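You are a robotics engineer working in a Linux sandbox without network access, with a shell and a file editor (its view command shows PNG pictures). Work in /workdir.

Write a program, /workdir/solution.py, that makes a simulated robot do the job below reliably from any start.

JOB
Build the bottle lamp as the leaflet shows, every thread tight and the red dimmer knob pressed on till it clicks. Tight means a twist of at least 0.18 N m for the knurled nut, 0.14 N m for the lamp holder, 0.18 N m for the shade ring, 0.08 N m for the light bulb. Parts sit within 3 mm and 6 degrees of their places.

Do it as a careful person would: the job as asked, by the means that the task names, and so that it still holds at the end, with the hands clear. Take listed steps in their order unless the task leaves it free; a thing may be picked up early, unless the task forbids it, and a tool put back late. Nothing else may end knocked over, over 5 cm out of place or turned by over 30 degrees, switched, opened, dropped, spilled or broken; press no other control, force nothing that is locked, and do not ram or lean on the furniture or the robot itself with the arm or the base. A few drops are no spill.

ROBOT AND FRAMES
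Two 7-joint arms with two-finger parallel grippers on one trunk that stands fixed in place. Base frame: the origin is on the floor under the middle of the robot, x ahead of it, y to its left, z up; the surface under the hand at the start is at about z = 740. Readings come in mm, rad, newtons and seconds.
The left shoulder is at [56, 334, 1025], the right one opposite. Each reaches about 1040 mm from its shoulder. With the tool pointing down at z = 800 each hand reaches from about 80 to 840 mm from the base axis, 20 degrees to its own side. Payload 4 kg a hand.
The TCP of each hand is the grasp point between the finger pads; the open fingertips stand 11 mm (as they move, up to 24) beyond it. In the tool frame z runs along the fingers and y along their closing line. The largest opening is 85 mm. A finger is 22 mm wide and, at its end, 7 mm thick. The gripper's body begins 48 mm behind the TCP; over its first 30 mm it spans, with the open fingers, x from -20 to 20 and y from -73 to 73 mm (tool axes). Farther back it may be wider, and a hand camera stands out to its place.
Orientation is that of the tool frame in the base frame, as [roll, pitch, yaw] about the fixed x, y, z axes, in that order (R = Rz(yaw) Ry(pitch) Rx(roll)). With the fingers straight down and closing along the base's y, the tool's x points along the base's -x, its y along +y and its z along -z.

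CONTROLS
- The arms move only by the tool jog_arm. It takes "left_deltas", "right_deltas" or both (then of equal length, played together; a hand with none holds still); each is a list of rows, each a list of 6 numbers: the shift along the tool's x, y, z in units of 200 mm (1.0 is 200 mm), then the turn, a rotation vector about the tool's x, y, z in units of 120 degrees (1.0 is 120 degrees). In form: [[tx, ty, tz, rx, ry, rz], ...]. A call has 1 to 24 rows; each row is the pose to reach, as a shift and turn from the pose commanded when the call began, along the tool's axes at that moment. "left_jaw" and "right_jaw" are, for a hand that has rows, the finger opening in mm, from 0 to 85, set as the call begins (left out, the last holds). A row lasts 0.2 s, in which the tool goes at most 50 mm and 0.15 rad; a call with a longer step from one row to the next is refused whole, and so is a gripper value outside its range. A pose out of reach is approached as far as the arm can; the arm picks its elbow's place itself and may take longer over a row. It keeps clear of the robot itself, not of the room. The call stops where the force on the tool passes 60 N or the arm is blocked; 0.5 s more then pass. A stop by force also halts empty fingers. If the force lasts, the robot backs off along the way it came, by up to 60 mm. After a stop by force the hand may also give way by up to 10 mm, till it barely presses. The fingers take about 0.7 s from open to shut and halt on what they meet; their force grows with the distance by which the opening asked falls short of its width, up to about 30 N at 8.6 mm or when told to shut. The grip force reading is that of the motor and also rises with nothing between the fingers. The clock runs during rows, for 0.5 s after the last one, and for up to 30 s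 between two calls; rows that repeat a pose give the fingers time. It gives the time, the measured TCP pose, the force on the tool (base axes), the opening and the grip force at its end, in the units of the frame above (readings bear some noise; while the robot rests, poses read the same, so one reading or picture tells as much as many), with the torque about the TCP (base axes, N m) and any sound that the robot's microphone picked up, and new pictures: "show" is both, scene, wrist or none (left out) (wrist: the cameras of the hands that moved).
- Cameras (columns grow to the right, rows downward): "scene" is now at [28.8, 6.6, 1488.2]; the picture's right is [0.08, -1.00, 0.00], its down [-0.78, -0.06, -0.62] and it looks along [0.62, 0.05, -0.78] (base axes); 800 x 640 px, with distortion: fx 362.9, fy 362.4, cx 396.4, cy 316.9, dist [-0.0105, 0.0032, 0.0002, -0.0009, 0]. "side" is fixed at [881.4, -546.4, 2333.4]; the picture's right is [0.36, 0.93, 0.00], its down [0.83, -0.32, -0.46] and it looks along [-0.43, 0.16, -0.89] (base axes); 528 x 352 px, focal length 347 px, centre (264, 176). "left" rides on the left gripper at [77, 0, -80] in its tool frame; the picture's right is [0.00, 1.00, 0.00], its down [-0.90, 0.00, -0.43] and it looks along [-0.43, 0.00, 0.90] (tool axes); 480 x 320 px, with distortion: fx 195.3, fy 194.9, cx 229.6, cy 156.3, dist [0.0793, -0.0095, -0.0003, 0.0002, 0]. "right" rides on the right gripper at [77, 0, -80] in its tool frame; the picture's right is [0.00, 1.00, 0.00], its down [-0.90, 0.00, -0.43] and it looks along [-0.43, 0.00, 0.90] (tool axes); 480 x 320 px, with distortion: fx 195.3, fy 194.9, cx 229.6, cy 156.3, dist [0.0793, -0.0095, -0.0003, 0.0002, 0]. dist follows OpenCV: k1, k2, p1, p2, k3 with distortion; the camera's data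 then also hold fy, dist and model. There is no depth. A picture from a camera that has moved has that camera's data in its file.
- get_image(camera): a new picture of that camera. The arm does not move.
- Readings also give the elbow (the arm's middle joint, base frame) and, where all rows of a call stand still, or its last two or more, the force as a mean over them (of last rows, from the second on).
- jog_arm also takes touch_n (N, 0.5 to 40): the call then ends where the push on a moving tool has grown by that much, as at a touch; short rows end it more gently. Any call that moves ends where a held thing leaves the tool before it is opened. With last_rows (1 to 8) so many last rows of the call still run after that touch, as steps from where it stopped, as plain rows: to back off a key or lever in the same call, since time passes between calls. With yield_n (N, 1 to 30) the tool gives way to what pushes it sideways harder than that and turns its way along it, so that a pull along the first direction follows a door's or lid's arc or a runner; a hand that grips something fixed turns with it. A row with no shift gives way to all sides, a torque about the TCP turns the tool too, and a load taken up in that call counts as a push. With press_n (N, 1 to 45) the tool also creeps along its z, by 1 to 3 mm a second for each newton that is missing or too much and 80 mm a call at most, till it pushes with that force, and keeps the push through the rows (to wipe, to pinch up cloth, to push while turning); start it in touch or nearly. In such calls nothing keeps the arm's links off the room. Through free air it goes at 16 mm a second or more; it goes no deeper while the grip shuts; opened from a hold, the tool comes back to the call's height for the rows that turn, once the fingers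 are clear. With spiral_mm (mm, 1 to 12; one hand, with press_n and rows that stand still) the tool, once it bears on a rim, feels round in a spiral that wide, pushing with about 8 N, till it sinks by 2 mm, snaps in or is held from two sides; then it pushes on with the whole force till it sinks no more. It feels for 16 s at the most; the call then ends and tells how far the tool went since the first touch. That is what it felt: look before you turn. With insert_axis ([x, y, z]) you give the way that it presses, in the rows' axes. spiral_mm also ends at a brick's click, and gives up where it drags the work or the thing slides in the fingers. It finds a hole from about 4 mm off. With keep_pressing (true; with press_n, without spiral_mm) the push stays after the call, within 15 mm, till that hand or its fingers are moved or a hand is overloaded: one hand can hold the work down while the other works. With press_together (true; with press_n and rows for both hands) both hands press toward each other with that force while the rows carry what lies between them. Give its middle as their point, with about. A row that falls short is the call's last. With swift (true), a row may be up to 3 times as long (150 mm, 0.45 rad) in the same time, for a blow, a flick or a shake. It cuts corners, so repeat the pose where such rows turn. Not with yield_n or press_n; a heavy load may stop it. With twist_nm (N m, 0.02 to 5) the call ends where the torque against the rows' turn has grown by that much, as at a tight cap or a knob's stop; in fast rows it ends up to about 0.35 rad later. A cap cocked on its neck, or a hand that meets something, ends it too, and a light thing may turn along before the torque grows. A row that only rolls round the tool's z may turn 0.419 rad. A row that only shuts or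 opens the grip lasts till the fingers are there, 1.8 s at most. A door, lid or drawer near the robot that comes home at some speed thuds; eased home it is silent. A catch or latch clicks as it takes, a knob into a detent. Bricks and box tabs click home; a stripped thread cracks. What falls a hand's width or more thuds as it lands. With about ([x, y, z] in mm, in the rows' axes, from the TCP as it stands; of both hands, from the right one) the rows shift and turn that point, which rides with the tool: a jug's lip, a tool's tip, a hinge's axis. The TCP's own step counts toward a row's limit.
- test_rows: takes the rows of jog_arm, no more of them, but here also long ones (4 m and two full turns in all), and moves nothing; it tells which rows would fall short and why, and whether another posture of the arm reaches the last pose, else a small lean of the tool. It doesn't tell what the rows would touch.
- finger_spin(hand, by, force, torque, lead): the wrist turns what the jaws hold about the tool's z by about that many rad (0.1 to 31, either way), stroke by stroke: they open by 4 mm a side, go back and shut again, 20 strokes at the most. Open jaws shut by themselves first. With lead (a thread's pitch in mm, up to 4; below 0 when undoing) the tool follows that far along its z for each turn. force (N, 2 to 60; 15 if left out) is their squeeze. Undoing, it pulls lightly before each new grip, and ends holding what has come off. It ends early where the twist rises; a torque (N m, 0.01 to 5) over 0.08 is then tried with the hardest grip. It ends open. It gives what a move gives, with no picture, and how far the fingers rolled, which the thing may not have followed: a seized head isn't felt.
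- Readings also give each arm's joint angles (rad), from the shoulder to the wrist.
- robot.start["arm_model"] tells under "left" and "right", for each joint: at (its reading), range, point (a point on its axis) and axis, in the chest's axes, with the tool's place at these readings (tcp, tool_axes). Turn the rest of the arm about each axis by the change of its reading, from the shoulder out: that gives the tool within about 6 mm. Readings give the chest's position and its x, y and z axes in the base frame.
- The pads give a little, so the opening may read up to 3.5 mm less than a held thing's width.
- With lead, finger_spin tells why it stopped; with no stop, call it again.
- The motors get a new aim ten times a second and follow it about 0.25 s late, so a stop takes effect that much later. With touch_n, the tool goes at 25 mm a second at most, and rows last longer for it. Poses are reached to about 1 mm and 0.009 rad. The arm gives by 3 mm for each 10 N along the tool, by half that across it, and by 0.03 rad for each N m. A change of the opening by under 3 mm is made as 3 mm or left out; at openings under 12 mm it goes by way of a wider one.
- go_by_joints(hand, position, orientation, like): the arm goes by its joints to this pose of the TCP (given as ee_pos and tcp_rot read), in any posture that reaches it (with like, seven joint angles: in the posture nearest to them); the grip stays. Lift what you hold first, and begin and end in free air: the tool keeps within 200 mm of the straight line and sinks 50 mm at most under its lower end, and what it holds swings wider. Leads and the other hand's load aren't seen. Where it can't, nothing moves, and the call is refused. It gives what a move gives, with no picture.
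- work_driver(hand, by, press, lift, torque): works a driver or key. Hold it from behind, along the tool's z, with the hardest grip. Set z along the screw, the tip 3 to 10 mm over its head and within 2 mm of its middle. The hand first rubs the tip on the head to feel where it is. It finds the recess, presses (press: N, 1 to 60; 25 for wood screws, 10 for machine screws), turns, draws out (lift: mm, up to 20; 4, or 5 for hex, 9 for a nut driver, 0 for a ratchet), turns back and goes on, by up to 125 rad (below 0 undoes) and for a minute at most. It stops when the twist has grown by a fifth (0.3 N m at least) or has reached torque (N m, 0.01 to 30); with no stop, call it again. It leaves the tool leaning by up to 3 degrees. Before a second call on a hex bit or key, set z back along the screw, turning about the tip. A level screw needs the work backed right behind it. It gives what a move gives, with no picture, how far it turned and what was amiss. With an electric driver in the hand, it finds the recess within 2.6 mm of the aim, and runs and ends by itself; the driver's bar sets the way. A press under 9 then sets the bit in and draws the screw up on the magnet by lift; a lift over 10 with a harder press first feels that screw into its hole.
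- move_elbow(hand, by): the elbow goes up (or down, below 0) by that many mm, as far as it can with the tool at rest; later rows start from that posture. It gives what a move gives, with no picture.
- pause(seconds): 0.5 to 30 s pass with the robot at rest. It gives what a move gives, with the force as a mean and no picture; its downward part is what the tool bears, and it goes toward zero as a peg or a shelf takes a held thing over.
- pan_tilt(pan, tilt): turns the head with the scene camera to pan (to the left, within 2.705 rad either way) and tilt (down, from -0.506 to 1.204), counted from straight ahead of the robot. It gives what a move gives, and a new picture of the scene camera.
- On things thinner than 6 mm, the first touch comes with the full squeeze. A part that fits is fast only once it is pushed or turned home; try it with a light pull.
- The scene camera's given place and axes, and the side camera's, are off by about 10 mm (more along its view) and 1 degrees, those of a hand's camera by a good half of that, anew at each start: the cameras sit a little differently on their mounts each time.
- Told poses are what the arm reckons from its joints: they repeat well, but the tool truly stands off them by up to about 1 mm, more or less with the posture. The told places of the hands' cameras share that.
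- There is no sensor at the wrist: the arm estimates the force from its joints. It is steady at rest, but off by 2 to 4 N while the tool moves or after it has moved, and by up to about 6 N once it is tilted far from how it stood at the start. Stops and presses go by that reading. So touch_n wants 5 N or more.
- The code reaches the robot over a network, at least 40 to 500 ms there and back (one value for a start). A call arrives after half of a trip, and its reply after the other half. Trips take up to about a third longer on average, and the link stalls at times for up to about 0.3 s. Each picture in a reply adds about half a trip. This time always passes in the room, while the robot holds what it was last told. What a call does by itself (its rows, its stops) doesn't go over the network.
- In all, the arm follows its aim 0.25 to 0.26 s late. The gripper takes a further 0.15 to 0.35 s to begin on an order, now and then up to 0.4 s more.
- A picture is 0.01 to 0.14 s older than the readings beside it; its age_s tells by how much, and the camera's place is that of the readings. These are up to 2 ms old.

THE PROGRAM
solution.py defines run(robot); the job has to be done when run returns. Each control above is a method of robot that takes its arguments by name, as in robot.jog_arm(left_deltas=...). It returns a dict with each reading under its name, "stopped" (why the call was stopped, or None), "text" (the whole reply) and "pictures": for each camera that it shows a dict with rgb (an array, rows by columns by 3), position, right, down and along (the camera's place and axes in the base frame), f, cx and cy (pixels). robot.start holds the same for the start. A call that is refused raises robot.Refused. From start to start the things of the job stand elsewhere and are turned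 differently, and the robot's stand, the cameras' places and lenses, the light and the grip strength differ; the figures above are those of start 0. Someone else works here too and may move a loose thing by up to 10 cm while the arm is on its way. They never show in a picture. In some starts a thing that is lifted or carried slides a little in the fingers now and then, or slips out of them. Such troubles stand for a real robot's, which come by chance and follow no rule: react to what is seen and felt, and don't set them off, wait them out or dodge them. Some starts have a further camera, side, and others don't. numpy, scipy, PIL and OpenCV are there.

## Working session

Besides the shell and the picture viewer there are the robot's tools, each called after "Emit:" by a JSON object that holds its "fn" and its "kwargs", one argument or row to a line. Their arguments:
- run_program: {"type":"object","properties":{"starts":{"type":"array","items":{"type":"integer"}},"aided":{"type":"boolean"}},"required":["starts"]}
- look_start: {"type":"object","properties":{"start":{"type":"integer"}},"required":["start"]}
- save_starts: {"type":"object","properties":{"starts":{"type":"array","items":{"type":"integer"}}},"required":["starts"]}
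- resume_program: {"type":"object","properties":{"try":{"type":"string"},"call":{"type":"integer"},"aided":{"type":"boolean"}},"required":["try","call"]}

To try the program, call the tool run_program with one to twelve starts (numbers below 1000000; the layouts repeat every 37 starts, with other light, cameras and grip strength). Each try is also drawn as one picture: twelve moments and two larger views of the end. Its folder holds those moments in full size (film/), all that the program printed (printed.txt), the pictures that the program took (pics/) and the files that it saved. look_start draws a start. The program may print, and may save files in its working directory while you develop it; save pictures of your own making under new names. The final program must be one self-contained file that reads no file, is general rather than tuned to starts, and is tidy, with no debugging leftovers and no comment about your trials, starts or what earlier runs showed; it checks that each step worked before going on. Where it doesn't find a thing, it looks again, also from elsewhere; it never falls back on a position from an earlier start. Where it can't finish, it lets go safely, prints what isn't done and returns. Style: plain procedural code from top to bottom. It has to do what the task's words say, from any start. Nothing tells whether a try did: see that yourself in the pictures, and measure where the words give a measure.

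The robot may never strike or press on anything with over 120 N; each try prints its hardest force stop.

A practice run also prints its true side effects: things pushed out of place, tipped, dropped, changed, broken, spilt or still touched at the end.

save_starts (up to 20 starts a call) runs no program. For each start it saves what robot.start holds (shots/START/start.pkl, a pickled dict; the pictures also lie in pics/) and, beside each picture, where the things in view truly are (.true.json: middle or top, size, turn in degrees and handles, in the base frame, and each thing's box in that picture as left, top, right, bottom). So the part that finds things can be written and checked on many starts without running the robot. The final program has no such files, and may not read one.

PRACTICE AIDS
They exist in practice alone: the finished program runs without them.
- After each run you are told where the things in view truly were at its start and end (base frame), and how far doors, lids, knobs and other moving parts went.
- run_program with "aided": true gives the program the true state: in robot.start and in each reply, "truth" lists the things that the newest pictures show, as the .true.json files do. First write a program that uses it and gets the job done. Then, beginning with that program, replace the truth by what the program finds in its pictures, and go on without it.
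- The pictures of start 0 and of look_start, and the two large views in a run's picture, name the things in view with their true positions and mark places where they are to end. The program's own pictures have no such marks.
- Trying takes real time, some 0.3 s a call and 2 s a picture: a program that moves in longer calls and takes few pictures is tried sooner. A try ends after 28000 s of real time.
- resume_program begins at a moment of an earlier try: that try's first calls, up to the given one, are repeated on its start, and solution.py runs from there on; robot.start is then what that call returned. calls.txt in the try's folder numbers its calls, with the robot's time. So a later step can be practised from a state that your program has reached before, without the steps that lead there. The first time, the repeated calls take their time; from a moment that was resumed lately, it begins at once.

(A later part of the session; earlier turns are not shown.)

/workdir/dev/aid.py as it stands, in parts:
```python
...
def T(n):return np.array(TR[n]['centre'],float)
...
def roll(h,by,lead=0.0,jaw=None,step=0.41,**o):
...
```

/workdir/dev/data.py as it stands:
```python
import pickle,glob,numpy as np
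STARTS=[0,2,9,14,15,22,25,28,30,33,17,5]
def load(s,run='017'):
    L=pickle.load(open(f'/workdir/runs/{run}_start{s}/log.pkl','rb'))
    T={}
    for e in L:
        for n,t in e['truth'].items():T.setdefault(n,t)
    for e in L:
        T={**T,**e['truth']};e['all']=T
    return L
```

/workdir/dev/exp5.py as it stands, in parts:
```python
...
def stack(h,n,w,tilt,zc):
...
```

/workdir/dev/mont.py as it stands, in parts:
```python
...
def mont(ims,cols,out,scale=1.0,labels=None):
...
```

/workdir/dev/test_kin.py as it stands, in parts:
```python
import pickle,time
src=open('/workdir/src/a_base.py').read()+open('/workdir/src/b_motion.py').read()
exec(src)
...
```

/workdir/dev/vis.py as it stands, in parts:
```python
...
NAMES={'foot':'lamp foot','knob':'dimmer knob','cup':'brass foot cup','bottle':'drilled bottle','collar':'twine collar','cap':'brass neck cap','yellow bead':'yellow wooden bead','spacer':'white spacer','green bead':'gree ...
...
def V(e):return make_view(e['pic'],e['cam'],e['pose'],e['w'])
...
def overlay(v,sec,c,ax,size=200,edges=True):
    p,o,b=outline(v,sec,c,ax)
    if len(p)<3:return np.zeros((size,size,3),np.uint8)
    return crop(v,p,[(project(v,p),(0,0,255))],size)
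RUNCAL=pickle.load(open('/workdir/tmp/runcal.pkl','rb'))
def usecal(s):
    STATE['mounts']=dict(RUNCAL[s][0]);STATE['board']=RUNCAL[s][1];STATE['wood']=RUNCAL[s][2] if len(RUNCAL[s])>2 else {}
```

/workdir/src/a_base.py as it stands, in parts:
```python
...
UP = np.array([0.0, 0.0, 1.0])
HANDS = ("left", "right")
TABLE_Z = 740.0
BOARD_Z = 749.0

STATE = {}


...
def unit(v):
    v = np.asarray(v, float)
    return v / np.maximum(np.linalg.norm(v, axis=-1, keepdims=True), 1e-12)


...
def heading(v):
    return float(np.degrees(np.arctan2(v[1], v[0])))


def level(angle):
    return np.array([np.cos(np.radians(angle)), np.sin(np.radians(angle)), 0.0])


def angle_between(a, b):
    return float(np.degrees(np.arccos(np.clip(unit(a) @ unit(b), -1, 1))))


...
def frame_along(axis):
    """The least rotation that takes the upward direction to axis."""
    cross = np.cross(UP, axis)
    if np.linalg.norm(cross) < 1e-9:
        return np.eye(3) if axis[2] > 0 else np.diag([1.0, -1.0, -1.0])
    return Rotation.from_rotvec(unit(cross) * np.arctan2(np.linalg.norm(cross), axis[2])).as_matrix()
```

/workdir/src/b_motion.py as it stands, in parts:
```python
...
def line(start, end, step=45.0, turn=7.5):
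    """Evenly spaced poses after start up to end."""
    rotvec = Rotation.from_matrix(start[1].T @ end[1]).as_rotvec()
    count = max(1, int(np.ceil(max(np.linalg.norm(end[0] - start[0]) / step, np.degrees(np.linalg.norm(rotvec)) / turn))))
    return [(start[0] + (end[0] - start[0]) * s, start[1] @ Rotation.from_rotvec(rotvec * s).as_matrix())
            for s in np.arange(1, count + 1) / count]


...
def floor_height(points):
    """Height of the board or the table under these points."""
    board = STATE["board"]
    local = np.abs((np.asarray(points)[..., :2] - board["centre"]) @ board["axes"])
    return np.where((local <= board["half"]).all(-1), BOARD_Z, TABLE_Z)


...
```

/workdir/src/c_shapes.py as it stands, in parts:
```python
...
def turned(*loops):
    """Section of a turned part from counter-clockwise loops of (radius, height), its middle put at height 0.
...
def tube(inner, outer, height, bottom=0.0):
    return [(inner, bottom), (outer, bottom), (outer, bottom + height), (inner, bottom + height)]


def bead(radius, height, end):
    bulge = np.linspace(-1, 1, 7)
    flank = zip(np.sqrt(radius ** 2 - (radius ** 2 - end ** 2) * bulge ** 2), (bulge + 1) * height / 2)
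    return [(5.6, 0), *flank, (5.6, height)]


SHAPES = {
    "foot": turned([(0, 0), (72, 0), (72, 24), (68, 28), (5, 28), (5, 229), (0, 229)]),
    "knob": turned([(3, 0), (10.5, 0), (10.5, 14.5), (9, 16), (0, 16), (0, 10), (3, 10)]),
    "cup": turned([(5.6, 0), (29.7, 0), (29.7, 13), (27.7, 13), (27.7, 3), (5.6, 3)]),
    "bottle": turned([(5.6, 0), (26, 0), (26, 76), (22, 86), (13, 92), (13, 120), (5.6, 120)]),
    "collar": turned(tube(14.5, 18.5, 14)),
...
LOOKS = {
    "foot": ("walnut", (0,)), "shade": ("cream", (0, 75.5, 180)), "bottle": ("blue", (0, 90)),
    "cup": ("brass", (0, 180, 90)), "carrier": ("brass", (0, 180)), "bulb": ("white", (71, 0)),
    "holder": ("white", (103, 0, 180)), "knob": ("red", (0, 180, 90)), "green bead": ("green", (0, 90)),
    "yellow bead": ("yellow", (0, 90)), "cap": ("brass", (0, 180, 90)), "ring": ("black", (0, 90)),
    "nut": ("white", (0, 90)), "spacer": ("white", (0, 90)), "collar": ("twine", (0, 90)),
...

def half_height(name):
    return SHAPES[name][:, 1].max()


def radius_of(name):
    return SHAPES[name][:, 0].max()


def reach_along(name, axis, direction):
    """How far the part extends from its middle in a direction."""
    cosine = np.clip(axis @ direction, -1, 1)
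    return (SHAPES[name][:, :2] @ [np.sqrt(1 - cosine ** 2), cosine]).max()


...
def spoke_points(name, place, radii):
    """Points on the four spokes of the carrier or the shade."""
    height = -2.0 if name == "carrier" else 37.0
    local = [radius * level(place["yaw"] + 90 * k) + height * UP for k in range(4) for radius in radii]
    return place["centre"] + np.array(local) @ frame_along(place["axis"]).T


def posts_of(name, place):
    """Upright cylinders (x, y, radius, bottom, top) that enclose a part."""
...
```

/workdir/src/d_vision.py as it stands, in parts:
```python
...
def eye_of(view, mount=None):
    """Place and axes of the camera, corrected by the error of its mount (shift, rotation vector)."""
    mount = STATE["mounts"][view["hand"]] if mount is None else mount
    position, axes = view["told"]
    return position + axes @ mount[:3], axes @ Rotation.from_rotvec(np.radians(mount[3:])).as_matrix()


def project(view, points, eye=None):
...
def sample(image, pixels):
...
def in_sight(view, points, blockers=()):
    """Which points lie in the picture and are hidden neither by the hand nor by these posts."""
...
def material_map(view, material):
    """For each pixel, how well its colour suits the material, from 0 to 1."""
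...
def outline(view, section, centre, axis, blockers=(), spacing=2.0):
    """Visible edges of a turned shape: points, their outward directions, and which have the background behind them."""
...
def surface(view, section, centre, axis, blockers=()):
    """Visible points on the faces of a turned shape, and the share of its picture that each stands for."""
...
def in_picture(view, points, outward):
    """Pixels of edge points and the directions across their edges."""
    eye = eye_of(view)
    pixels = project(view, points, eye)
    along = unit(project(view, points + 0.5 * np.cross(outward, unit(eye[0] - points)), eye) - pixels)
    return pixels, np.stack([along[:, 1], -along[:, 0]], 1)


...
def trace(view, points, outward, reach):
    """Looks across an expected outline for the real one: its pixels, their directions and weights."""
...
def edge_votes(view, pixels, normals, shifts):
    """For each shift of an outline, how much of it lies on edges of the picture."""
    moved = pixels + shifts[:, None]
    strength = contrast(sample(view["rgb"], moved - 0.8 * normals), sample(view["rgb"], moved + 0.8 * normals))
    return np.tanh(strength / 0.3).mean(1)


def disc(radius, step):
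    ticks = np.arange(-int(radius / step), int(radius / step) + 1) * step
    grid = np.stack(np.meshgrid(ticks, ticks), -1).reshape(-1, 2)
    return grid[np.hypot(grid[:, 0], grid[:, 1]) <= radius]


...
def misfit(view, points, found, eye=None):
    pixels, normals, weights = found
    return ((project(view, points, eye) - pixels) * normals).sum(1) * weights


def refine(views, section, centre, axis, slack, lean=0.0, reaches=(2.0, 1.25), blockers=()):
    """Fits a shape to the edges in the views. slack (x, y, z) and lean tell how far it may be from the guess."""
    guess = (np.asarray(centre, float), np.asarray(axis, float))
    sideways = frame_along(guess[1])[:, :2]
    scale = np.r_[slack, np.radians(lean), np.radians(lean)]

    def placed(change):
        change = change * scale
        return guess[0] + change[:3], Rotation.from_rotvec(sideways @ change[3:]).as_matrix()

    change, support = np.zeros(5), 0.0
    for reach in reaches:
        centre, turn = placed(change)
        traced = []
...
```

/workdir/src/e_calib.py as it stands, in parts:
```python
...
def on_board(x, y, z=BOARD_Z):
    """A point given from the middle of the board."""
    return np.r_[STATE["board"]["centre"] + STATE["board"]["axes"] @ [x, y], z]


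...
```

View /workdir/tmp/a.png

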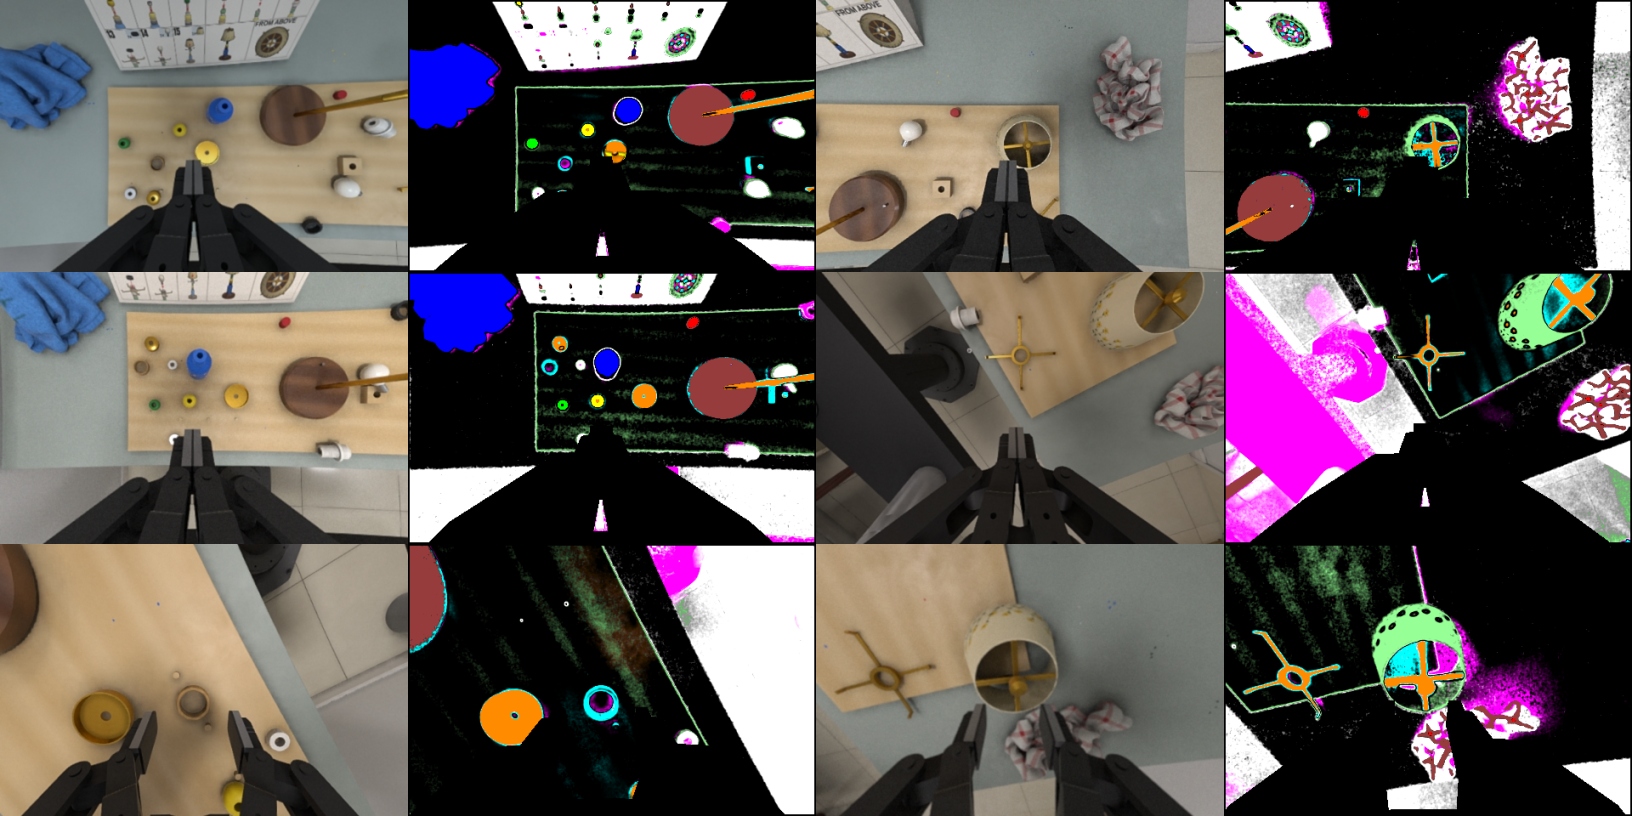

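```bash
cd /workdir && cat > src/f_find.py <<'E'


# ---------------------------------------------------------------- finding things

def top_view(views, material, middle, half, height, blockers=()):
    """A grid on the table and how much of a material the views show at that height above it."""
    ticks = [np.arange(-span, span + 1, 3.0) for span in half]
    flat = middle[:2] + np.stack(np.meshgrid(*ticks, indexing="ij"), -1)
    grid = np.concatenate([flat, rest_height(flat)[..., None] + height], -1)
    total, weight = 0.0, 0.02
    for view in views:
        share = in_sight(view, grid) * np.minimum(1, 350 / np.linalg.norm(grid - eye_of(view)[0], axis=-1)) ** 3
        total, weight = total + share * sample(material_map(view, material), project(view, grid)), weight + share
    return grid, (total / weight).astype(np.float32)


def find_leaflet(views):
    """The line on which the leaflet stands."""
    grid, paper = top_view(views, "white", on_board(270, 150), (210, 480), 3.0)
    local = grid[:61, :161, :2] - grid[30, 80, :2]
    best = (-np.inf,)
    for yaw in np.arange(-24.0, 24.1, 1.5):
        behind, along = local @ level(yaw)[:2], local @ level(yaw + 90)[:2]
        kernel = (np.abs(behind) < 18) * (np.abs(along) < 205) * np.sign(behind)
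        votes = cv2.filter2D(paper, -1, kernel.astype(np.float32), borderType=cv2.BORDER_CONSTANT)
        best = max(best, (votes.max(), yaw, votes.argmax()))
    STATE["leaflet"] = {"centre": grid.reshape(-1, 3)[best[2], :2], "axes": np.array([level(best[1])[:2], level(best[1] + 90)[:2]]).T}


def on_table(points):
    """Which points lie on the open part of the table."""
    x, y = np.moveaxis((points[..., :2] - STATE["board"]["centre"]) @ STATE["board"]["axes"], -1, 0)
    behind, along = np.moveaxis((points[..., :2] - STATE["leaflet"]["centre"]) @ STATE["leaflet"]["axes"], -1, 0)
    return (x > -208) & (x < 330) & (np.abs(y) < np.where(x > 70, 495, 630)) & ((behind < 0) | (np.abs(along) > 300))


def rest_height(points):
    """Height of whatever a small thing would lie on at these points."""
    heights = floor_height(points)
    if "lamp" in STATE:
        heights = np.where(np.linalg.norm(np.asarray(points)[..., :2] - STATE["lamp"][:2], axis=-1) < 70, FOOT_TOP, heights)
    return heights


def candidates(views, name, tilt, middle, half, count):
    """The places where the views best show a patch of this part's colour and size."""
    axis = np.array([np.sin(np.radians(tilt)), 0, np.cos(np.radians(tilt))])
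    height = 28.0 if name == "foot" else min(reach_along(name, axis, -UP) * (1.6 if tilt in (0, 180) else 1.0), 65.0)
    size = radius_of(name) if tilt in (0, 180) else np.sqrt(radius_of(name) * half_height(name))
    grid, shown = top_view(views, LOOKS[name][0], middle, half, height)
    ticks = np.arange(-int(size / 3 + 5), int(size / 3 + 5) + 1) * 3.0
    apart = np.hypot(ticks, ticks[:, None])
    hole = SHAPES[name][:, 0].min() if tilt in (0, 180) else 0.0
    inside, around = (apart < size) & (apart > hole - 1), (apart > size + 3) & (apart < size + 13)
    votes = cv2.filter2D(shown, -1, (inside / inside.sum() - 0.7 * around / around.sum()).astype(np.float32)) * on_table(grid)
    found = []
    while len(found) < count and votes.max() > 0.12:
        peak = grid.reshape(-1, 3)[votes.argmax()]
        found.append((float(votes.max()), peak))
        votes[np.linalg.norm(grid[..., :2] - peak[:2], axis=-1) < 1.3 * size + 6] = 0
    return found


def evidence(view, section, material, centre, axis, moves, blockers=()):
    """How much of a shape the view shows, and for each move of the shape how well its colour and its edges fit."""
    inner, areas = surface(view, section, centre, axis, blockers)
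    if areas.sum() < 0.15:
        return 0.0, np.zeros(len(moves)), np.zeros(len(moves))
    points, outward, behind = outline(view, section, centre, axis, blockers, 3.0)
    if len(points) < 5:
        return 0.0, np.zeros(len(moves)), np.zeros(len(moves))
    middle = areas @ inner / areas.sum()
    shifts = project(view, middle + moves) - project(view, middle)
    shown = material_map(view, material)
    colour = sample(shown, project(view, inner) + shifts[:, None]) @ areas / areas.sum()
    pixels, normals = in_picture(view, points, outward)
    normals *= np.sign(((project(view, points + outward) - pixels) * normals).sum(1))[:, None]
    if behind.any():
        colour *= 1 - 0.8 * sample(shown, (pixels + 3.0 * normals)[behind] + shifts[:, None]).mean(1)
    weight = areas.sum() * min(1.0, 250 / np.linalg.norm(eye_of(view)[0] - centre)) ** 2
    return weight, colour, edge_votes(view, pixels, normals, shifts)


def best_shift(views, name, centre, axis, radius, blockers):
    """Slides a part over the table to where it fits the views best."""
    moves = np.c_[disc(radius, radius / 7), np.zeros(len(disc(radius, radius / 7)))]
    total, weights = 0.0, 0.03
    for view in views:
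        weight, colour, edges = evidence(view, SHAPES[name], LOOKS[name][0], centre, axis, moves, blockers)
        total, weights = total + weight * colour * (0.3 + edges), weights + weight
    return float(total.max() / weights), centre + moves[total.argmax()]


def rating(views, name, centre, axis, blockers=()):
    """How well a part at this place explains the views, from 0 to 1, and how much of it they show."""
    total, weights = 0.0, 0.0
    for view in views:
        weight, colour, _ = evidence(view, SHAPES[name], LOOKS[name][0], centre, axis, np.zeros((1, 3)), blockers)
        if weight:
            points, outward, _ = outline(view, SHAPES[name], centre, axis, blockers)
            found = trace(view, points, outward, 1.5)
            sharp = np.mean(found[2] * (np.abs(misfit(view, points, found)) < 0.9 * found[2]))
            total, weights = total + weight * colour[0] * (0.15 + 0.85 * sharp), weights + weight
    return total / (weights + 0.03), weights


def best_views(views, name, centre, blockers, count=4):
    """The views that show most of a part."""
    probes = centre + 0.6 * radius_of(name) * np.array([UP, *[level(angle) + 0.3 * UP for angle in range(0, 360, 60)]])
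    merits = [in_sight(view, probes, blockers).mean() ** 2 / np.linalg.norm(eye_of(view)[0] - centre) for view in views]
    return [views[k] for k in np.argsort(merits)[::-1][:count] if merits[k] > 0]


def settled(name, centre, axis):
    """The middle of a part that rests at this spot, and whether the ground under it is even."""
    extent = max(radius_of(name), half_height(name) * np.hypot(*axis[:2]))
    ground = rest_height(centre + np.array([0 * UP] + [extent * level(angle) for angle in range(0, 360, 30)]))
    return np.r_[centre[:2], ground[0] + reach_along(name, axis, -UP)], np.ptp(ground) == 0


def polish(views, name, centre, axis, blockers, reaches=(2.0, 1.25)):
    """Fits a resting part to the edges; it may lean where the ground is uneven or the views call for it."""
    rest, even = settled(name, centre, axis)
    fits = []
    for start, slack, lean, price in ((rest, (3, 3, 0), (0, 8 * (abs(axis[2]) < 0.99)), 0.0), (centre, (3, 3, 3), (9, 9), 0.06 if even else 0.0)):
        fit = refine(views, SHAPES[name], start, axis, slack, lean, reaches, blockers)[:2]
        if lean[0]:
            fit = refine(views, SHAPES[name], *fit, slack, lean, reaches, blockers)[:2]
        score = rating(views, name, *fit, blockers)[0]
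        fits.append((score - price, {"centre": fit[0], "axis": fit[1], "score": score}))
        if name == "foot" or (even and score > 0.7):
            break
    return max(fits, key=lambda fit: fit[0])[1]


def fit_at(views, name, spot, tilt, blockers):
    """The best fit of a part that rests with this tilt near a spot."""
    views = best_views(views, name, spot, blockers)
    if not views:
        return None
    turns = [0] if tilt in (0, 180) else range(0, 180 if name in SYMMETRIC else 360, 20)
    radius = 5 + 0.3 * max(radius_of(name), half_height(name) * (name != "foot"))
    tries = []
    for turn in turns:
        axis = level(turn) * np.sin(np.radians(tilt)) + UP * np.cos(np.radians(tilt))
        tries.append((*best_shift(views[:3], name, settled(name, spot, axis)[0], axis, radius, blockers), axis))
    tries = sorted(tries, key=lambda entry: -entry[0])[:2]
    fits = [polish(views, name, best_shift(views, name, centre, axis, radius / 3, blockers)[1], axis, blockers)
            for score, centre, axis in tries if score > max(0.1, 0.8 * tries[0][0])]
    return max(fits, key=lambda fit: fit["score"], default=None)


def search(views, name, middle, half, blockers, count=4):
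    """All fair fits of a part within a region, the best one first."""
    found = []
    for tilt in LOOKS[name][1]:
        for vote, spot in candidates(views, name, tilt, middle, half, count):
            if vote > 0.75 * max([fit["score"] for fit in found], default=0):
                found += filter(None, [fit_at(views, name, spot, tilt, blockers)])
    return sorted(found, key=lambda fit: -fit["score"])


def spoke_yaw(views, name, place, blockers=()):
    """The turn of the four spokes about the part's axis."""
    turns = np.arange(0.0, 90.0, 1.5)
    radii = np.arange(26, 72, 4) if name == "carrier" else np.arange(14, 40, 3)
    points = np.array([spoke_points(name, dict(place, yaw=turn), radii) for turn in turns])
    votes = sum((sample(material_map(view, "brass"), project(view, points)) * in_sight(view, points, blockers)).sum(1) for view in views)
    votes = np.maximum(votes - 0.5 * (votes.max() + np.median(votes)), 0)
    return float(np.degrees(np.angle(votes @ np.exp(4j * np.radians(turns)))) / 4)
E
python3 - <<'E'
s=open('/workdir/src/d_vision.py').read()
s=s.replace('''    sideways = frame_along(guess[1])[:, :2]
    scale = np.r_[slack, np.radians(lean), np.radians(lean)]
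''','''    frame = np.eye(3) if frame is None else frame
    pivot = unit(np.cross(frame[:, 2], guess[1]) + 1e-6 * frame[:, 0])
    sideways = np.array([pivot, np.cross(guess[1], pivot)]).T
    scale = np.r_[slack, np.radians(lean)]
''').replace("slack, lean=0.0, reaches=(2.0, 1.25), blockers=()):","slack, lean=(0, 0), reaches=(2.0, 1.25), blockers=(), frame=None):").replace("return guess[0] + change[:3], Rot","return guess[0] + frame @ change[:3], Rot")
s=s.replace('''    """Fits a shape to the edges in the views. slack (x, y, z) and lean tell how far it may be from the guess."""''','''    """Fits a shape to the edges in the views.

    slack tells how far it may be from the guess along the frame's axes, lean how far it may tilt from
    the frame's z and how far it may swing round it.
    """''')
open('/workdir/src/d_vision.py','w').write(s)
s=open('/workdir/src/c_shapes.py').read()
s=s.replace('''

def half_height''','''SYMMETRIC = ("collar", "yellow bead", "spacer", "green bead", "nut", "ring")


def half_height''',1)
open('/workdir/src/c_shapes.py','w').write(s)
s=open('/workdir/src/a_base.py').read()
s=s.replace("BOARD_Z = 749.0\n","BOARD_Z = 749.0\nFOOT_TOP = 777.0\nROD_TOP = 978.0\n")
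open('/workdir/src/a_base.py','w').write(s)
E
cat > tmp/det.py <<'E'
exec(open('/workdir/dev/vis.py').read())
OUT={}
for s in (list(map(int,sys.argv[1:])) or STARTS):
    L=load(s);usecal(s);STATE.pop('lamp',None);E=[e for e in L if e['tag']=='survey'];vs=[V(e) for e in E]
    find_leaflet(vs);parts={};t0=time.time();line=[]
    for n in LOOKS:
        bl=[p for m in('foot','shade','bottle') if m in parts for p in posts_of(m,parts[m])]
        f=search(vs,n,on_board(50,0),(270,600),bl)
        if not f:line.append('%s NONE'%n);continue
        parts[n]=f[0]
        if n in('carrier','shade'):f[0]['yaw']=spoke_yaw(vs,n,f[0])
        if n=='foot':STATE['lamp']=f[0]['centre']
        t=E[-1]['all'].get(NAMES[n])
        if t is None:continue
        d=f[0]['centre']-t['centre'];dt=angle_between(f[0]['axis'],UP)-t['tilt']
        alt=[x['score'] for x in f if np.linalg.norm(x['centre']-f[0]['centre'])>20 or angle_between(x['axis'],f[0]['axis'])>40]
        line.append('%s %.2f/%.2f'%(n[:4],f[0]['score'],alt[0] if alt else 0)+(' !%s %.0f'%(d.round(1),dt) if np.hypot(*d[:2])>2 or abs(d[2])>2.5 or abs(dt)>4 else ''))
    print(s,'%.0fs'%(time.time()-t0),(STATE['leaflet']['centre']-STATE['board']['centre']).round(),round(heading(STATE['leaflet']['axes'][:,0])),' | '.join(line),flush=True);OUT[s]=parts
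    pickle.dump((parts,STATE['leaflet']),open('/workdir/tmp/parts%d.pkl'%s,'wb'))
E
export OMP_NUM_THREADS=1 OPENBLAS_NUM_THREADS=1; (python3 tmp/det.py 0 2 9 14 15 22 > tmp/o1 2>&1 &  python3 tmp/det.py 25 28 30 33 17 5 > tmp/o2 2>&1; wait); cat tmp/o1 tmp/o2
```

```text
0 19s [282.  48.] 14 foot 0.70/0.00 ![-0.5  2.5  0.5] 0 | shad 0.47/0.14 ![ 0.8 -0.3 -3.4] 1 | bott 0.69/0.29 | cup 0.75/0.70 ![ 0.9  1.4 -5. ] 173 | carr 0.71/0.71 | bulb 0.82/0.51 ![ 0.7  3.1 -0. ] 10 | hold 0.72/0.48 | knob 0.81/0.76 ![-0.4  1.  -0. ] 25 | gree 0.75/0.68 | yell 0.81/0.65 ![1.  1.9 0. ] 0 | cap 0.75/0.51 | ring 0.55/0.00 | nut 0.63/0.47 | spac 0.62/0.56 | coll 0.52/0.26 ![1.4 1.8 0. ] 0
2 20s [222. 195.] 3 foot 0.61/0.00 | shad 0.39/0.16 ![ 2.8 -2.1 -3.1] -3 | bott 0.69/0.25 ![ 2.2  0.3 -3.9] 1 | cup 0.69/0.63 ![ 0.9  0.5 -6.6] 176 | carr 0.63/0.63 | bulb 0.68/0.42 | hold 0.80/0.37 | knob 0.78/0.67 ![ 0.8  0.1 -2.3] 24 | gree 0.64/0.61 ![ 3.1 -2.8  4.5] 90 | yell 0.72/0.59 | cap 0.49/0.43 | ring 0.34/0.33 ![6.  0.2 1.1] 61 | nut 0.54/0.49 | spac 0.57/0.47 ![0.1 1.5 0.7] 7 | coll 0.46/0.00
9 23s [243. 150.] -4 foot 0.65/0.00 | shad 0.42/0.12 ![ 1.   1.  -3.2] 1 | bott 0.56/0.29 ![1.8 2.5 0. ] 0 | cup 0.69/0.57 ![-0.2  1.4 -7.4] 173 | carr 0.48/0.48 ![-0.2  0.6 -1.5] 180 | bulb 0.80/0.45 | hold 0.46/0.44 ![319.1 191.9  14. ] 98 | knob 0.75/0.71 ![ 0.7  1.6 -1.5] 29 | gree 0.74/0.64 ![-1.   1.4 -1.8] 10 | yell 0.66/0.65 | cap 0.56/0.50 | ring 0.69/0.00 ![ 0.4  0.5 -3.1] 5 | nut 0.54/0.46 ![-1.8  1.2 -2.5] 4 | spac 0.51/0.51 | coll 0.46/0.29
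14 21s [192. 241.] 2 foot 0.67/0.00 | shad 0.27/0.20 ![-6.3  6.  -1.9] -4 | bott 0.70/0.21 ![ 1.6  1.6 -3.4] 1 | cup 0.73/0.71 | carr 0.70/0.70 ![ 1.   2.1 -1.5] 180 | bulb 0.67/0.53 ![ 0.8  2.7 -5.5] -22 | hold 0.64/0.44 | knob 0.80/0.68 ![ 1.  -0.2 -1.8] 28 | gree 0.66/0.61 | yell 0.77/0.56 | cap 0.65/0.47 | ring 0.49/0.34 | nut 0.59/0.55 | spac 0.65/0.48 | coll 0.55/0.28
15 19s [246. 141.] 4 foot 0.78/0.00 | shad 0.39/0.17 ![-1.7  0.4 -3.4] 2 | bott 0.79/0.00 ![ 11.7  11.1 -19.1] 2 | cup 0.64/0.60 ![ 1.4  1.7 -7.6] 173 | carr 0.76/0.76 ![-0.   0.3 -1.5] 180 | bulb 0.73/0.51 ![22.9  4.6 -7.9] -39 | hold 0.79/0.48 | knob 0.76/0.70 ![ 0.3 -0.6  0.4] 31 | gree 0.70/0.66 | yell 0.73/0.64 | cap 0.67/0.44 | ring 0.49/0.38 | nut 0.65/0.61 ![ 206.5 -178.3    1.4] 53 | spac 0.57/0.55 | coll 0.52/0.28
22 19s [234. 183.] 7 foot 0.67/0.00 | shad 0.51/0.18 | bott 0.62/0.31 ![ 1.1  2.3 -2.9] 2 | cup 0.79/0.69 ![  1.6   0.3 -10. ] 173 | carr 0.61/0.61 ![-0.1  0.3 -1.5] 180 | bulb 0.79/0.46 | hold 0.81/0.50 | knob 0.72/0.67 ![ 0.2 -0.3 -0.9] 24 | gree 0.66/0.62 | yell 0.78/0.62 | cap 0.50/0.48 ![-0.7 -4.1  2.9] 93 | ring 0.38/0.31 | nut 0.60/0.55 ![ -46.1 -127.4   -4.4] 104 | spac 0.77/0.44 ![-1.9  0.4 -0.5] 12 | coll 0.47/0.00
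25 20s [315. 150.] -15 foot 0.77/0.00 | shad 0.56/0.00 ![ 0.7 -0.2 -2.6] 1 | bott 0.73/0.21 ![ 4.   6.2 -8.9] 0 | cup 0.77/0.63 ![ 1.2  0.8 -9. ] 173 | carr 0.65/0.65 | bulb 0.79/0.46 | hold 0.53/0.44 | knob 0.79/0.68 ![ 0.3  0.1 -0.2] 27 | gree 0.75/0.56 ![ 0.2  4.9 -7.7] 8 | yell 0.76/0.53 | cap 0.56/0.44 | ring 0.53/0.14 | nut 0.58/0.43 | spac 0.61/0.56 ![-1.1  1.7 -0.3] 10 | coll 0.35/0.11
28 22s [253. 196.] -14 foot 0.64/0.00 | shad 0.42/0.15 ![-1.1  1.  -3.9] 1 | bott 0.64/0.23 | cup 0.70/0.64 ![ 1.5  0.1 -5.6] 165 | carr 0.71/0.71 | bulb 0.85/0.43 | hold 0.54/0.53 ![341.5   6.6  -0.6] 42 | knob 0.79/0.67 ![ 0.5  0.7 -2.5] 13 | gree 0.66/0.61 | yell 0.79/0.55 | cap 0.51/0.43 | ring 0.29/0.25 | nut 0.53/0.45 | spac 0.74/0.55 ![-0.   1.5  0.1] 7 | coll 0.57/0.23
30 20s [255.  99.] 16 foot 0.72/0.00 | shad 0.31/0.00 | bott 0.67/0.31 | cup 0.71/0.62 ![-0.3  0.4 -2.5] 176 | carr 0.74/0.74 | bulb 0.85/0.00 | hold 0.48/0.48 ![292.8  84.8   8.1] 47 | knob 0.85/0.75 | gree 0.72/0.67 | yell 0.75/0.59 | cap 0.55/0.40 ![-1.8 -0.   0.7] 5 | ring 0.57/0.22 | nut 0.56/0.48 | spac 0.53/0.51 | coll 0.54/0.32
33 23s [270. 142.] 14 foot 0.56/0.00 | shad 0.32/0.18 ![-2.4  2.1  0.4] -4 | bott 0.57/0.30 ![ 1.5  2.5 -1.9] 2 | cup 0.61/0.50 ![-0.5  2.  -7.4] 174 | carr 0.63/0.63 ![ 1.5  1.7 -1.5] 180 | bulb 0.83/0.39 | hold 0.60/0.39 | knob 0.73/0.59 ![ 1.3  0.9 -0.6] 33 | gree 0.62/0.59 ![ 1.9 -1.1  4.5] 90 | yell 0.64/0.63 | cap 0.49/0.44 | ring 0.37/0.37 ![ 0.  -1.7 -6.7] -14 | nut 0.59/0.52 ![ 333.3 -386.6   -4.9] 48 | spac 0.52/0.51 | coll 0.45/0.29
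17 23s [230.  98.] 4 foot 0.62/0.00 | shad 0.36/0.13 ![ 0.  -2.5 -6.3] 0 | bott 0.71/0.23 ![ 2.7  0.1 -2.9] 1 | cup 0.73/0.69 ![ 1.1 -0.9 -6. ] 174 | carr 0.58/0.58 | bulb 0.56/0.52 ![-14.9 -10.2   6.4] -52 | hold 0.72/0.54 | knob 0.62/0.60 ![-0.7 -1.4  2.5] 90 | gree 0.69/0.65 | yell 0.69/0.64 | cap 0.72/0.56 | ring 0.46/0.28 ![-0.3  1.   0.4] 15 | nut 0.53/0.46 | spac 0.74/0.52 | coll 0.30/0.15 ![ 2.  -0.3  0. ] 0
5 22s [228. 103.] 7 foot 0.51/0.00 | shad 0.36/0.15 ![ 0.4 -0.4 -5. ] 0 | bott 0.63/0.20 ![ 0.8 -0.7 -4.3] 1 | cup 0.60/0.55 ![-0.6 -1.  -5.3] 176 | carr 0.63/0.63 ![ 0.3  0.3 -1.5] 180 | bulb 0.81/0.40 | hold 0.69/0.52 | knob 0.63/0.51 | gree 0.62/0.61 ![-2.2  0.3  4.5] 90 | yell 0.67/0.56 ![-1.3 -0.8  1.8] 8 | cap 0.46/0.39 | ring 0.56/0.00 ![ 2.3 -0.8 -5. ] 15 | nut 0.48/0.42 | spac 0.60/0.48 ![ 0.3  0.6 -2.5] 13 | coll 0.34/0.23
```

```bash
cd /workdir && cat > tmp/prof.py <<'E'
exec(open('/workdir/dev/vis.py').read())
LOOPS={
"foot":[[(0, 0), (72, 0), (72, 24), (68, 28), (5, 28), (5, 229), (0, 229)]],
"knob":[[(3, 0), (10.5, 0), (10.5, 14.5), (9, 16), (0, 16), (0, 10), (3, 10)]],
"cup":[[(5.6, 0), (29.7, 0), (29.7, 13), (27.7, 13), (27.7, 3), (5.6, 3)]],
"bottle":[[(5.6, 0), (26, 0),(26,40), (26, 70),(24,78), (20, 84), (13, 90), (13, 120), (5.6, 120)]],
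"collar":[tube(14.5, 18.5, 14)],
"cap":[[(14, 0), (17, 0), (17, 7),(14,11), (10, 13), (5.6, 13), (5.6, 8), (14, 8)]],
"yellow bead":[bead(16, 22, 10)],"spacer":[tube(5.6, 11, 10)],"green bead":[bead(13.5, 18, 9)],"nut":[tube(5, 13.5, 11)],
"holder":[[(5, 0), (10.5, 0), (15, 4), (15, 18), (21, 18), (21, 22), (13.6, 22), (13.9, 52),(6, 52), (6, 33), (0, 33), (0, 8), (5, 8)]],
"carrier":[tube(15, 20, 9)],"ring":[tube(14.2, 20, 12)],
"bulb":[[(0, 0), (3, 0), (5.5, 2.5), (5.5, 19), (7, 19), (19, 39), (21, 48), (19.4, 56), (14.8, 62.8),(8, 67.4), (0, 69)]],
"shade":[[(68.5, 0), (70, 0), (45, 96), (43.5, 96)], tube(0, 9, 14, 102)]}
if os.path.exists('tmp/loops_override.py'):exec(open('tmp/loops_override.py').read())
DATA={}
for s in STARTS:
    L=load(s);parts,leaf=pickle.load(open('/workdir/tmp/parts%d.pkl'%s,'rb'));DATA[s]=(L,parts)
ims=[];lab=[]
for n in sys.argv[1].split(','):
    loops=[np.array(l,float) for l in LOOPS[n]];X0=np.vstack(loops);X=X0.copy();cut=np.cumsum([len(l) for l in loops])[:-1]
    nxt=np.concatenate([np.roll(i,-1) for i in np.split(np.arange(len(X)),cut)]);H0=X0[:,1].max()/2
    def sec(X):
        S=turned(*np.split(X,cut));S[:,1]=X[:,1]-H0;return S
    inst=[]
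    for s,(L,parts) in DATA.items():
        usecal(s);STATE.pop('lamp',None);t=L[8]['all'].get(NAMES[n])
        if t is None:continue
        c=np.array(t['centre'],float)
        if t['tilt']==0 and t['foot_top_z'][0]==749:ax=UP;c[2]=749+H0
        elif n in('holder','bulb') and np.linalg.norm(parts[n]['centre']-c)<4 and abs(angle_between(parts[n]['axis'],UP)-t['tilt'])<5 and t['tilt'] in(71,72,103,104):
            ax=level(heading(parts[n]['axis']))*np.sin(np.radians(t['tilt']))+UP*np.cos(np.radians(t['tilt']))
        else:continue
        bl=[p for m in('foot','shade','bottle') if m!=n for p in posts_of(m,parts[m])]
        for h in HANDS:
            vs=[V(e) for e in L if e['cam']==h and e['all'].get(NAMES[n],{}).get('centre')==t['centre'] and np.linalg.norm(e['pose'][0]-c)<(330 if n in('shade','foot') else 240)]
            vs=[v for v in best_views(vs,n,c,bl,6) if surface(v,sec(X),c,ax,bl)[1].sum()>0.5]
            if len(vs)>=2:inst.append([s,vs,c,ax,bl])
    for it in range(6):
        S=sec(X);HH=np.eye(X.size)*3.0;bb=3.0*(X-X0).ravel();sup=[]
        for I in inst:
            s,vs,c,ax,bl=I;usecal(s);c,ax,su=refine(vs,S,c,ax,(2,2,0.3),(0,5*(ax[2]<0.99)),(1.5,),bl);I[2:4]=c,ax;sup.append(su)
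            Js=[];rs=[];ws=[]
            for v in vs:
                P,O,_=outline(v,S,c,ax,bl)
                if len(P)<6:continue
                f=trace(v,P,O,2.0 if it<3 else 1.25);hgt=(P-c)@ax;rad=P-c-hgt[:,None]*ax;rh=np.c_[np.linalg.norm(rad,axis=1),hgt];rad=unit(rad)
                off=rh[:,None]-S[:,:2];sh=np.clip((off*S[:,2:4]).sum(-1)/(S[:,2:4]**2).sum(1),0,1);k=np.linalg.norm(off-sh[...,None]*S[:,2:4],axis=-1).argmin(1);sh=sh[np.arange(len(P)),k]
                r=misfit(v,P,f);dr=(misfit(v,P+0.01*rad,f)-r)/0.01;dh=(misfit(v,P+0.01*ax,f)-r)/0.01
                J=np.zeros((len(P),len(X),2));i=np.arange(len(P));J[i,k]+=(1-sh)[:,None]*np.c_[dr,dh];J[i,nxt[k]]+=sh[:,None]*np.c_[dr,dh]
                Jp=np.stack([(misfit(v,P+0.01*d,f)-r)/0.01 for d in np.eye(3)[:2]],1)
                Js.append(np.c_[J.reshape(len(P),-1),Jp]);rs.append(r);ws.append(1/(1+(r/0.6)**2))
            if not Js:continue
            J=np.vstack(Js);r=np.concatenate(rs);w=np.concatenate(ws);A=J.T@(J*w[:,None]);g=J.T@(r*w);K=A[:-2,-2:]@np.linalg.inv(A[-2:,-2:]+np.eye(2)*.1)
            HH+=A[:-2,:-2]-K@A[-2:,:-2];bb+=g[:-2]-K@g[-2:]
        fix=np.zeros(X.shape,bool);fix[:,0]=X0[:,0]==0;fix[:,1]=X0[:,1]==0;HH[fix.ravel(),fix.ravel()]+=1e8
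        X=X-1.5*np.linalg.solve(HH,bb).reshape(X.shape)
    print(n,len(inst),'support %.2f'%np.mean(sup),[tuple(x) for x in X.round(1).tolist()],flush=True)
    S=sec(X);allv=sorted([(np.linalg.norm(eye_of(v,RUNCAL[s][0][v['hand']])[0]-c)*(1+0.5*np.random.rand()),s,id(v),v,c,ax) for s,vs,c,ax,bl in inst for v in vs])
    for _,s,_,v,c,ax in allv[:3]+allv[len(allv)//3:][:3]:
        usecal(s);ims.append(overlay(v,S,c,ax,260));lab.append(n)
mont(ims,6,'/workdir/tmp/'+sys.argv[2],1,lab)
E
export OMP_NUM_THREADS=1 OPENBLAS_NUM_THREADS=1; (python3 tmp/prof.py foot,shade,holder,bulb,bottle,cup a.png > tmp/o1 2>&1 &  python3 tmp/prof.py "knob,collar,cap,yellow bead,spacer,green bead,nut,carrier,ring" b.png > tmp/o2 2>&1; wait); cat tmp/o1 tmp/o2
```

```text
foot 15 support 0.88 [(0.0, 0.0), (69.9, 0.0), (71.8, 24.2), (68.3, 28.4), (4.3, 28.0), (4.3, 229.6), (-0.0, 229.0)]
shade 7 support 0.74 [(69.7, 0.0), (70.1, 0.0), (44.0, 95.6), (43.8, 96.1), (-0.0, 102.0), (8.6, 102.0), (9.1, 114.7), (0.0, 116.0)]
holder 5 support 0.72 [(5.2, 0.0), (11.7, -0.0), (16.1, 4.3), (16.7, 17.9), (20.8, 18.0), (21.0, 22.4), (14.1, 22.0), (13.7, 52.0), (6.3, 52.4), (6.0, 33.0), (0.0, 33.0), (0.0, 8.0), (5.0, 8.0)]
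bulb 2 support 0.79 [(-0.0, 0.0), (2.8, 0.0), (5.4, 2.4), (5.3, 19.0), (6.9, 19.6), (19.6, 38.9), (21.2, 48.0), (19.4, 56.0), (14.6, 62.7), (7.9, 67.1), (0.0, 68.8)]
bottle 12 support 0.75 [(5.4, -0.0), (25.4, 0.0), (25.6, 40.0), (25.6, 70.8), (24.4, 79.0), (20.8, 85.4), (13.1, 90.0), (12.7, 119.7), (5.3, 119.1)]
cup 11 support 0.68 [(6.6, 0.0), (28.5, 0.0), (29.5, 11.8), (27.8, 12.6), (27.7, 3.0), (5.2, 4.8)]
knob 8 support 0.91 [(3.0, 0.0), (9.7, 0.0), (10.3, 14.1), (8.8, 15.8), (-0.0, 16.0), (0.0, 10.0), (3.0, 10.0)]
collar 11 support 0.78 [(15.3, 0.0), (17.6, 0.0), (18.1, 13.1), (14.6, 12.8)]
cap 12 support 0.88 [(13.4, -0.0), (16.5, -0.0), (16.7, 9.1), (14.2, 11.2), (10.0, 13.0), (5.0, 12.7), (5.7, 7.5), (14.0, 8.0)]
yellow bead 11 support 0.88 [(5.7, -0.0), (9.8, 0.0), (13.6, 4.0), (15.0, 7.4), (15.5, 11.1), (15.7, 14.3), (13.9, 18.3), (10.0, 22.0), (5.2, 21.2)]
spacer 11 support 0.77 [(6.4, -0.0), (10.5, -0.0), (11.1, 9.8), (5.1, 10.5)]
green bead 12 support 0.90 [(6.2, -0.0), (8.1, 0.0), (11.4, 3.5), (12.6, 6.3), (12.9, 9.0), (12.9, 12.1), (11.7, 15.1), (8.6, 17.8), (5.2, 17.4)]
nut 11 support 0.77 [(5.9, -0.0), (12.9, -0.0), (13.4, 10.9), (4.8, 11.5)]
carrier 4 support 0.86 [(15.5, 0.0), (20.0, 0.0), (20.6, 8.2), (14.2, 8.6)]
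ring 9 support 0.86 [(15.4, 0.0), (19.2, 0.0), (19.8, 11.3), (14.4, 11.7)]
```

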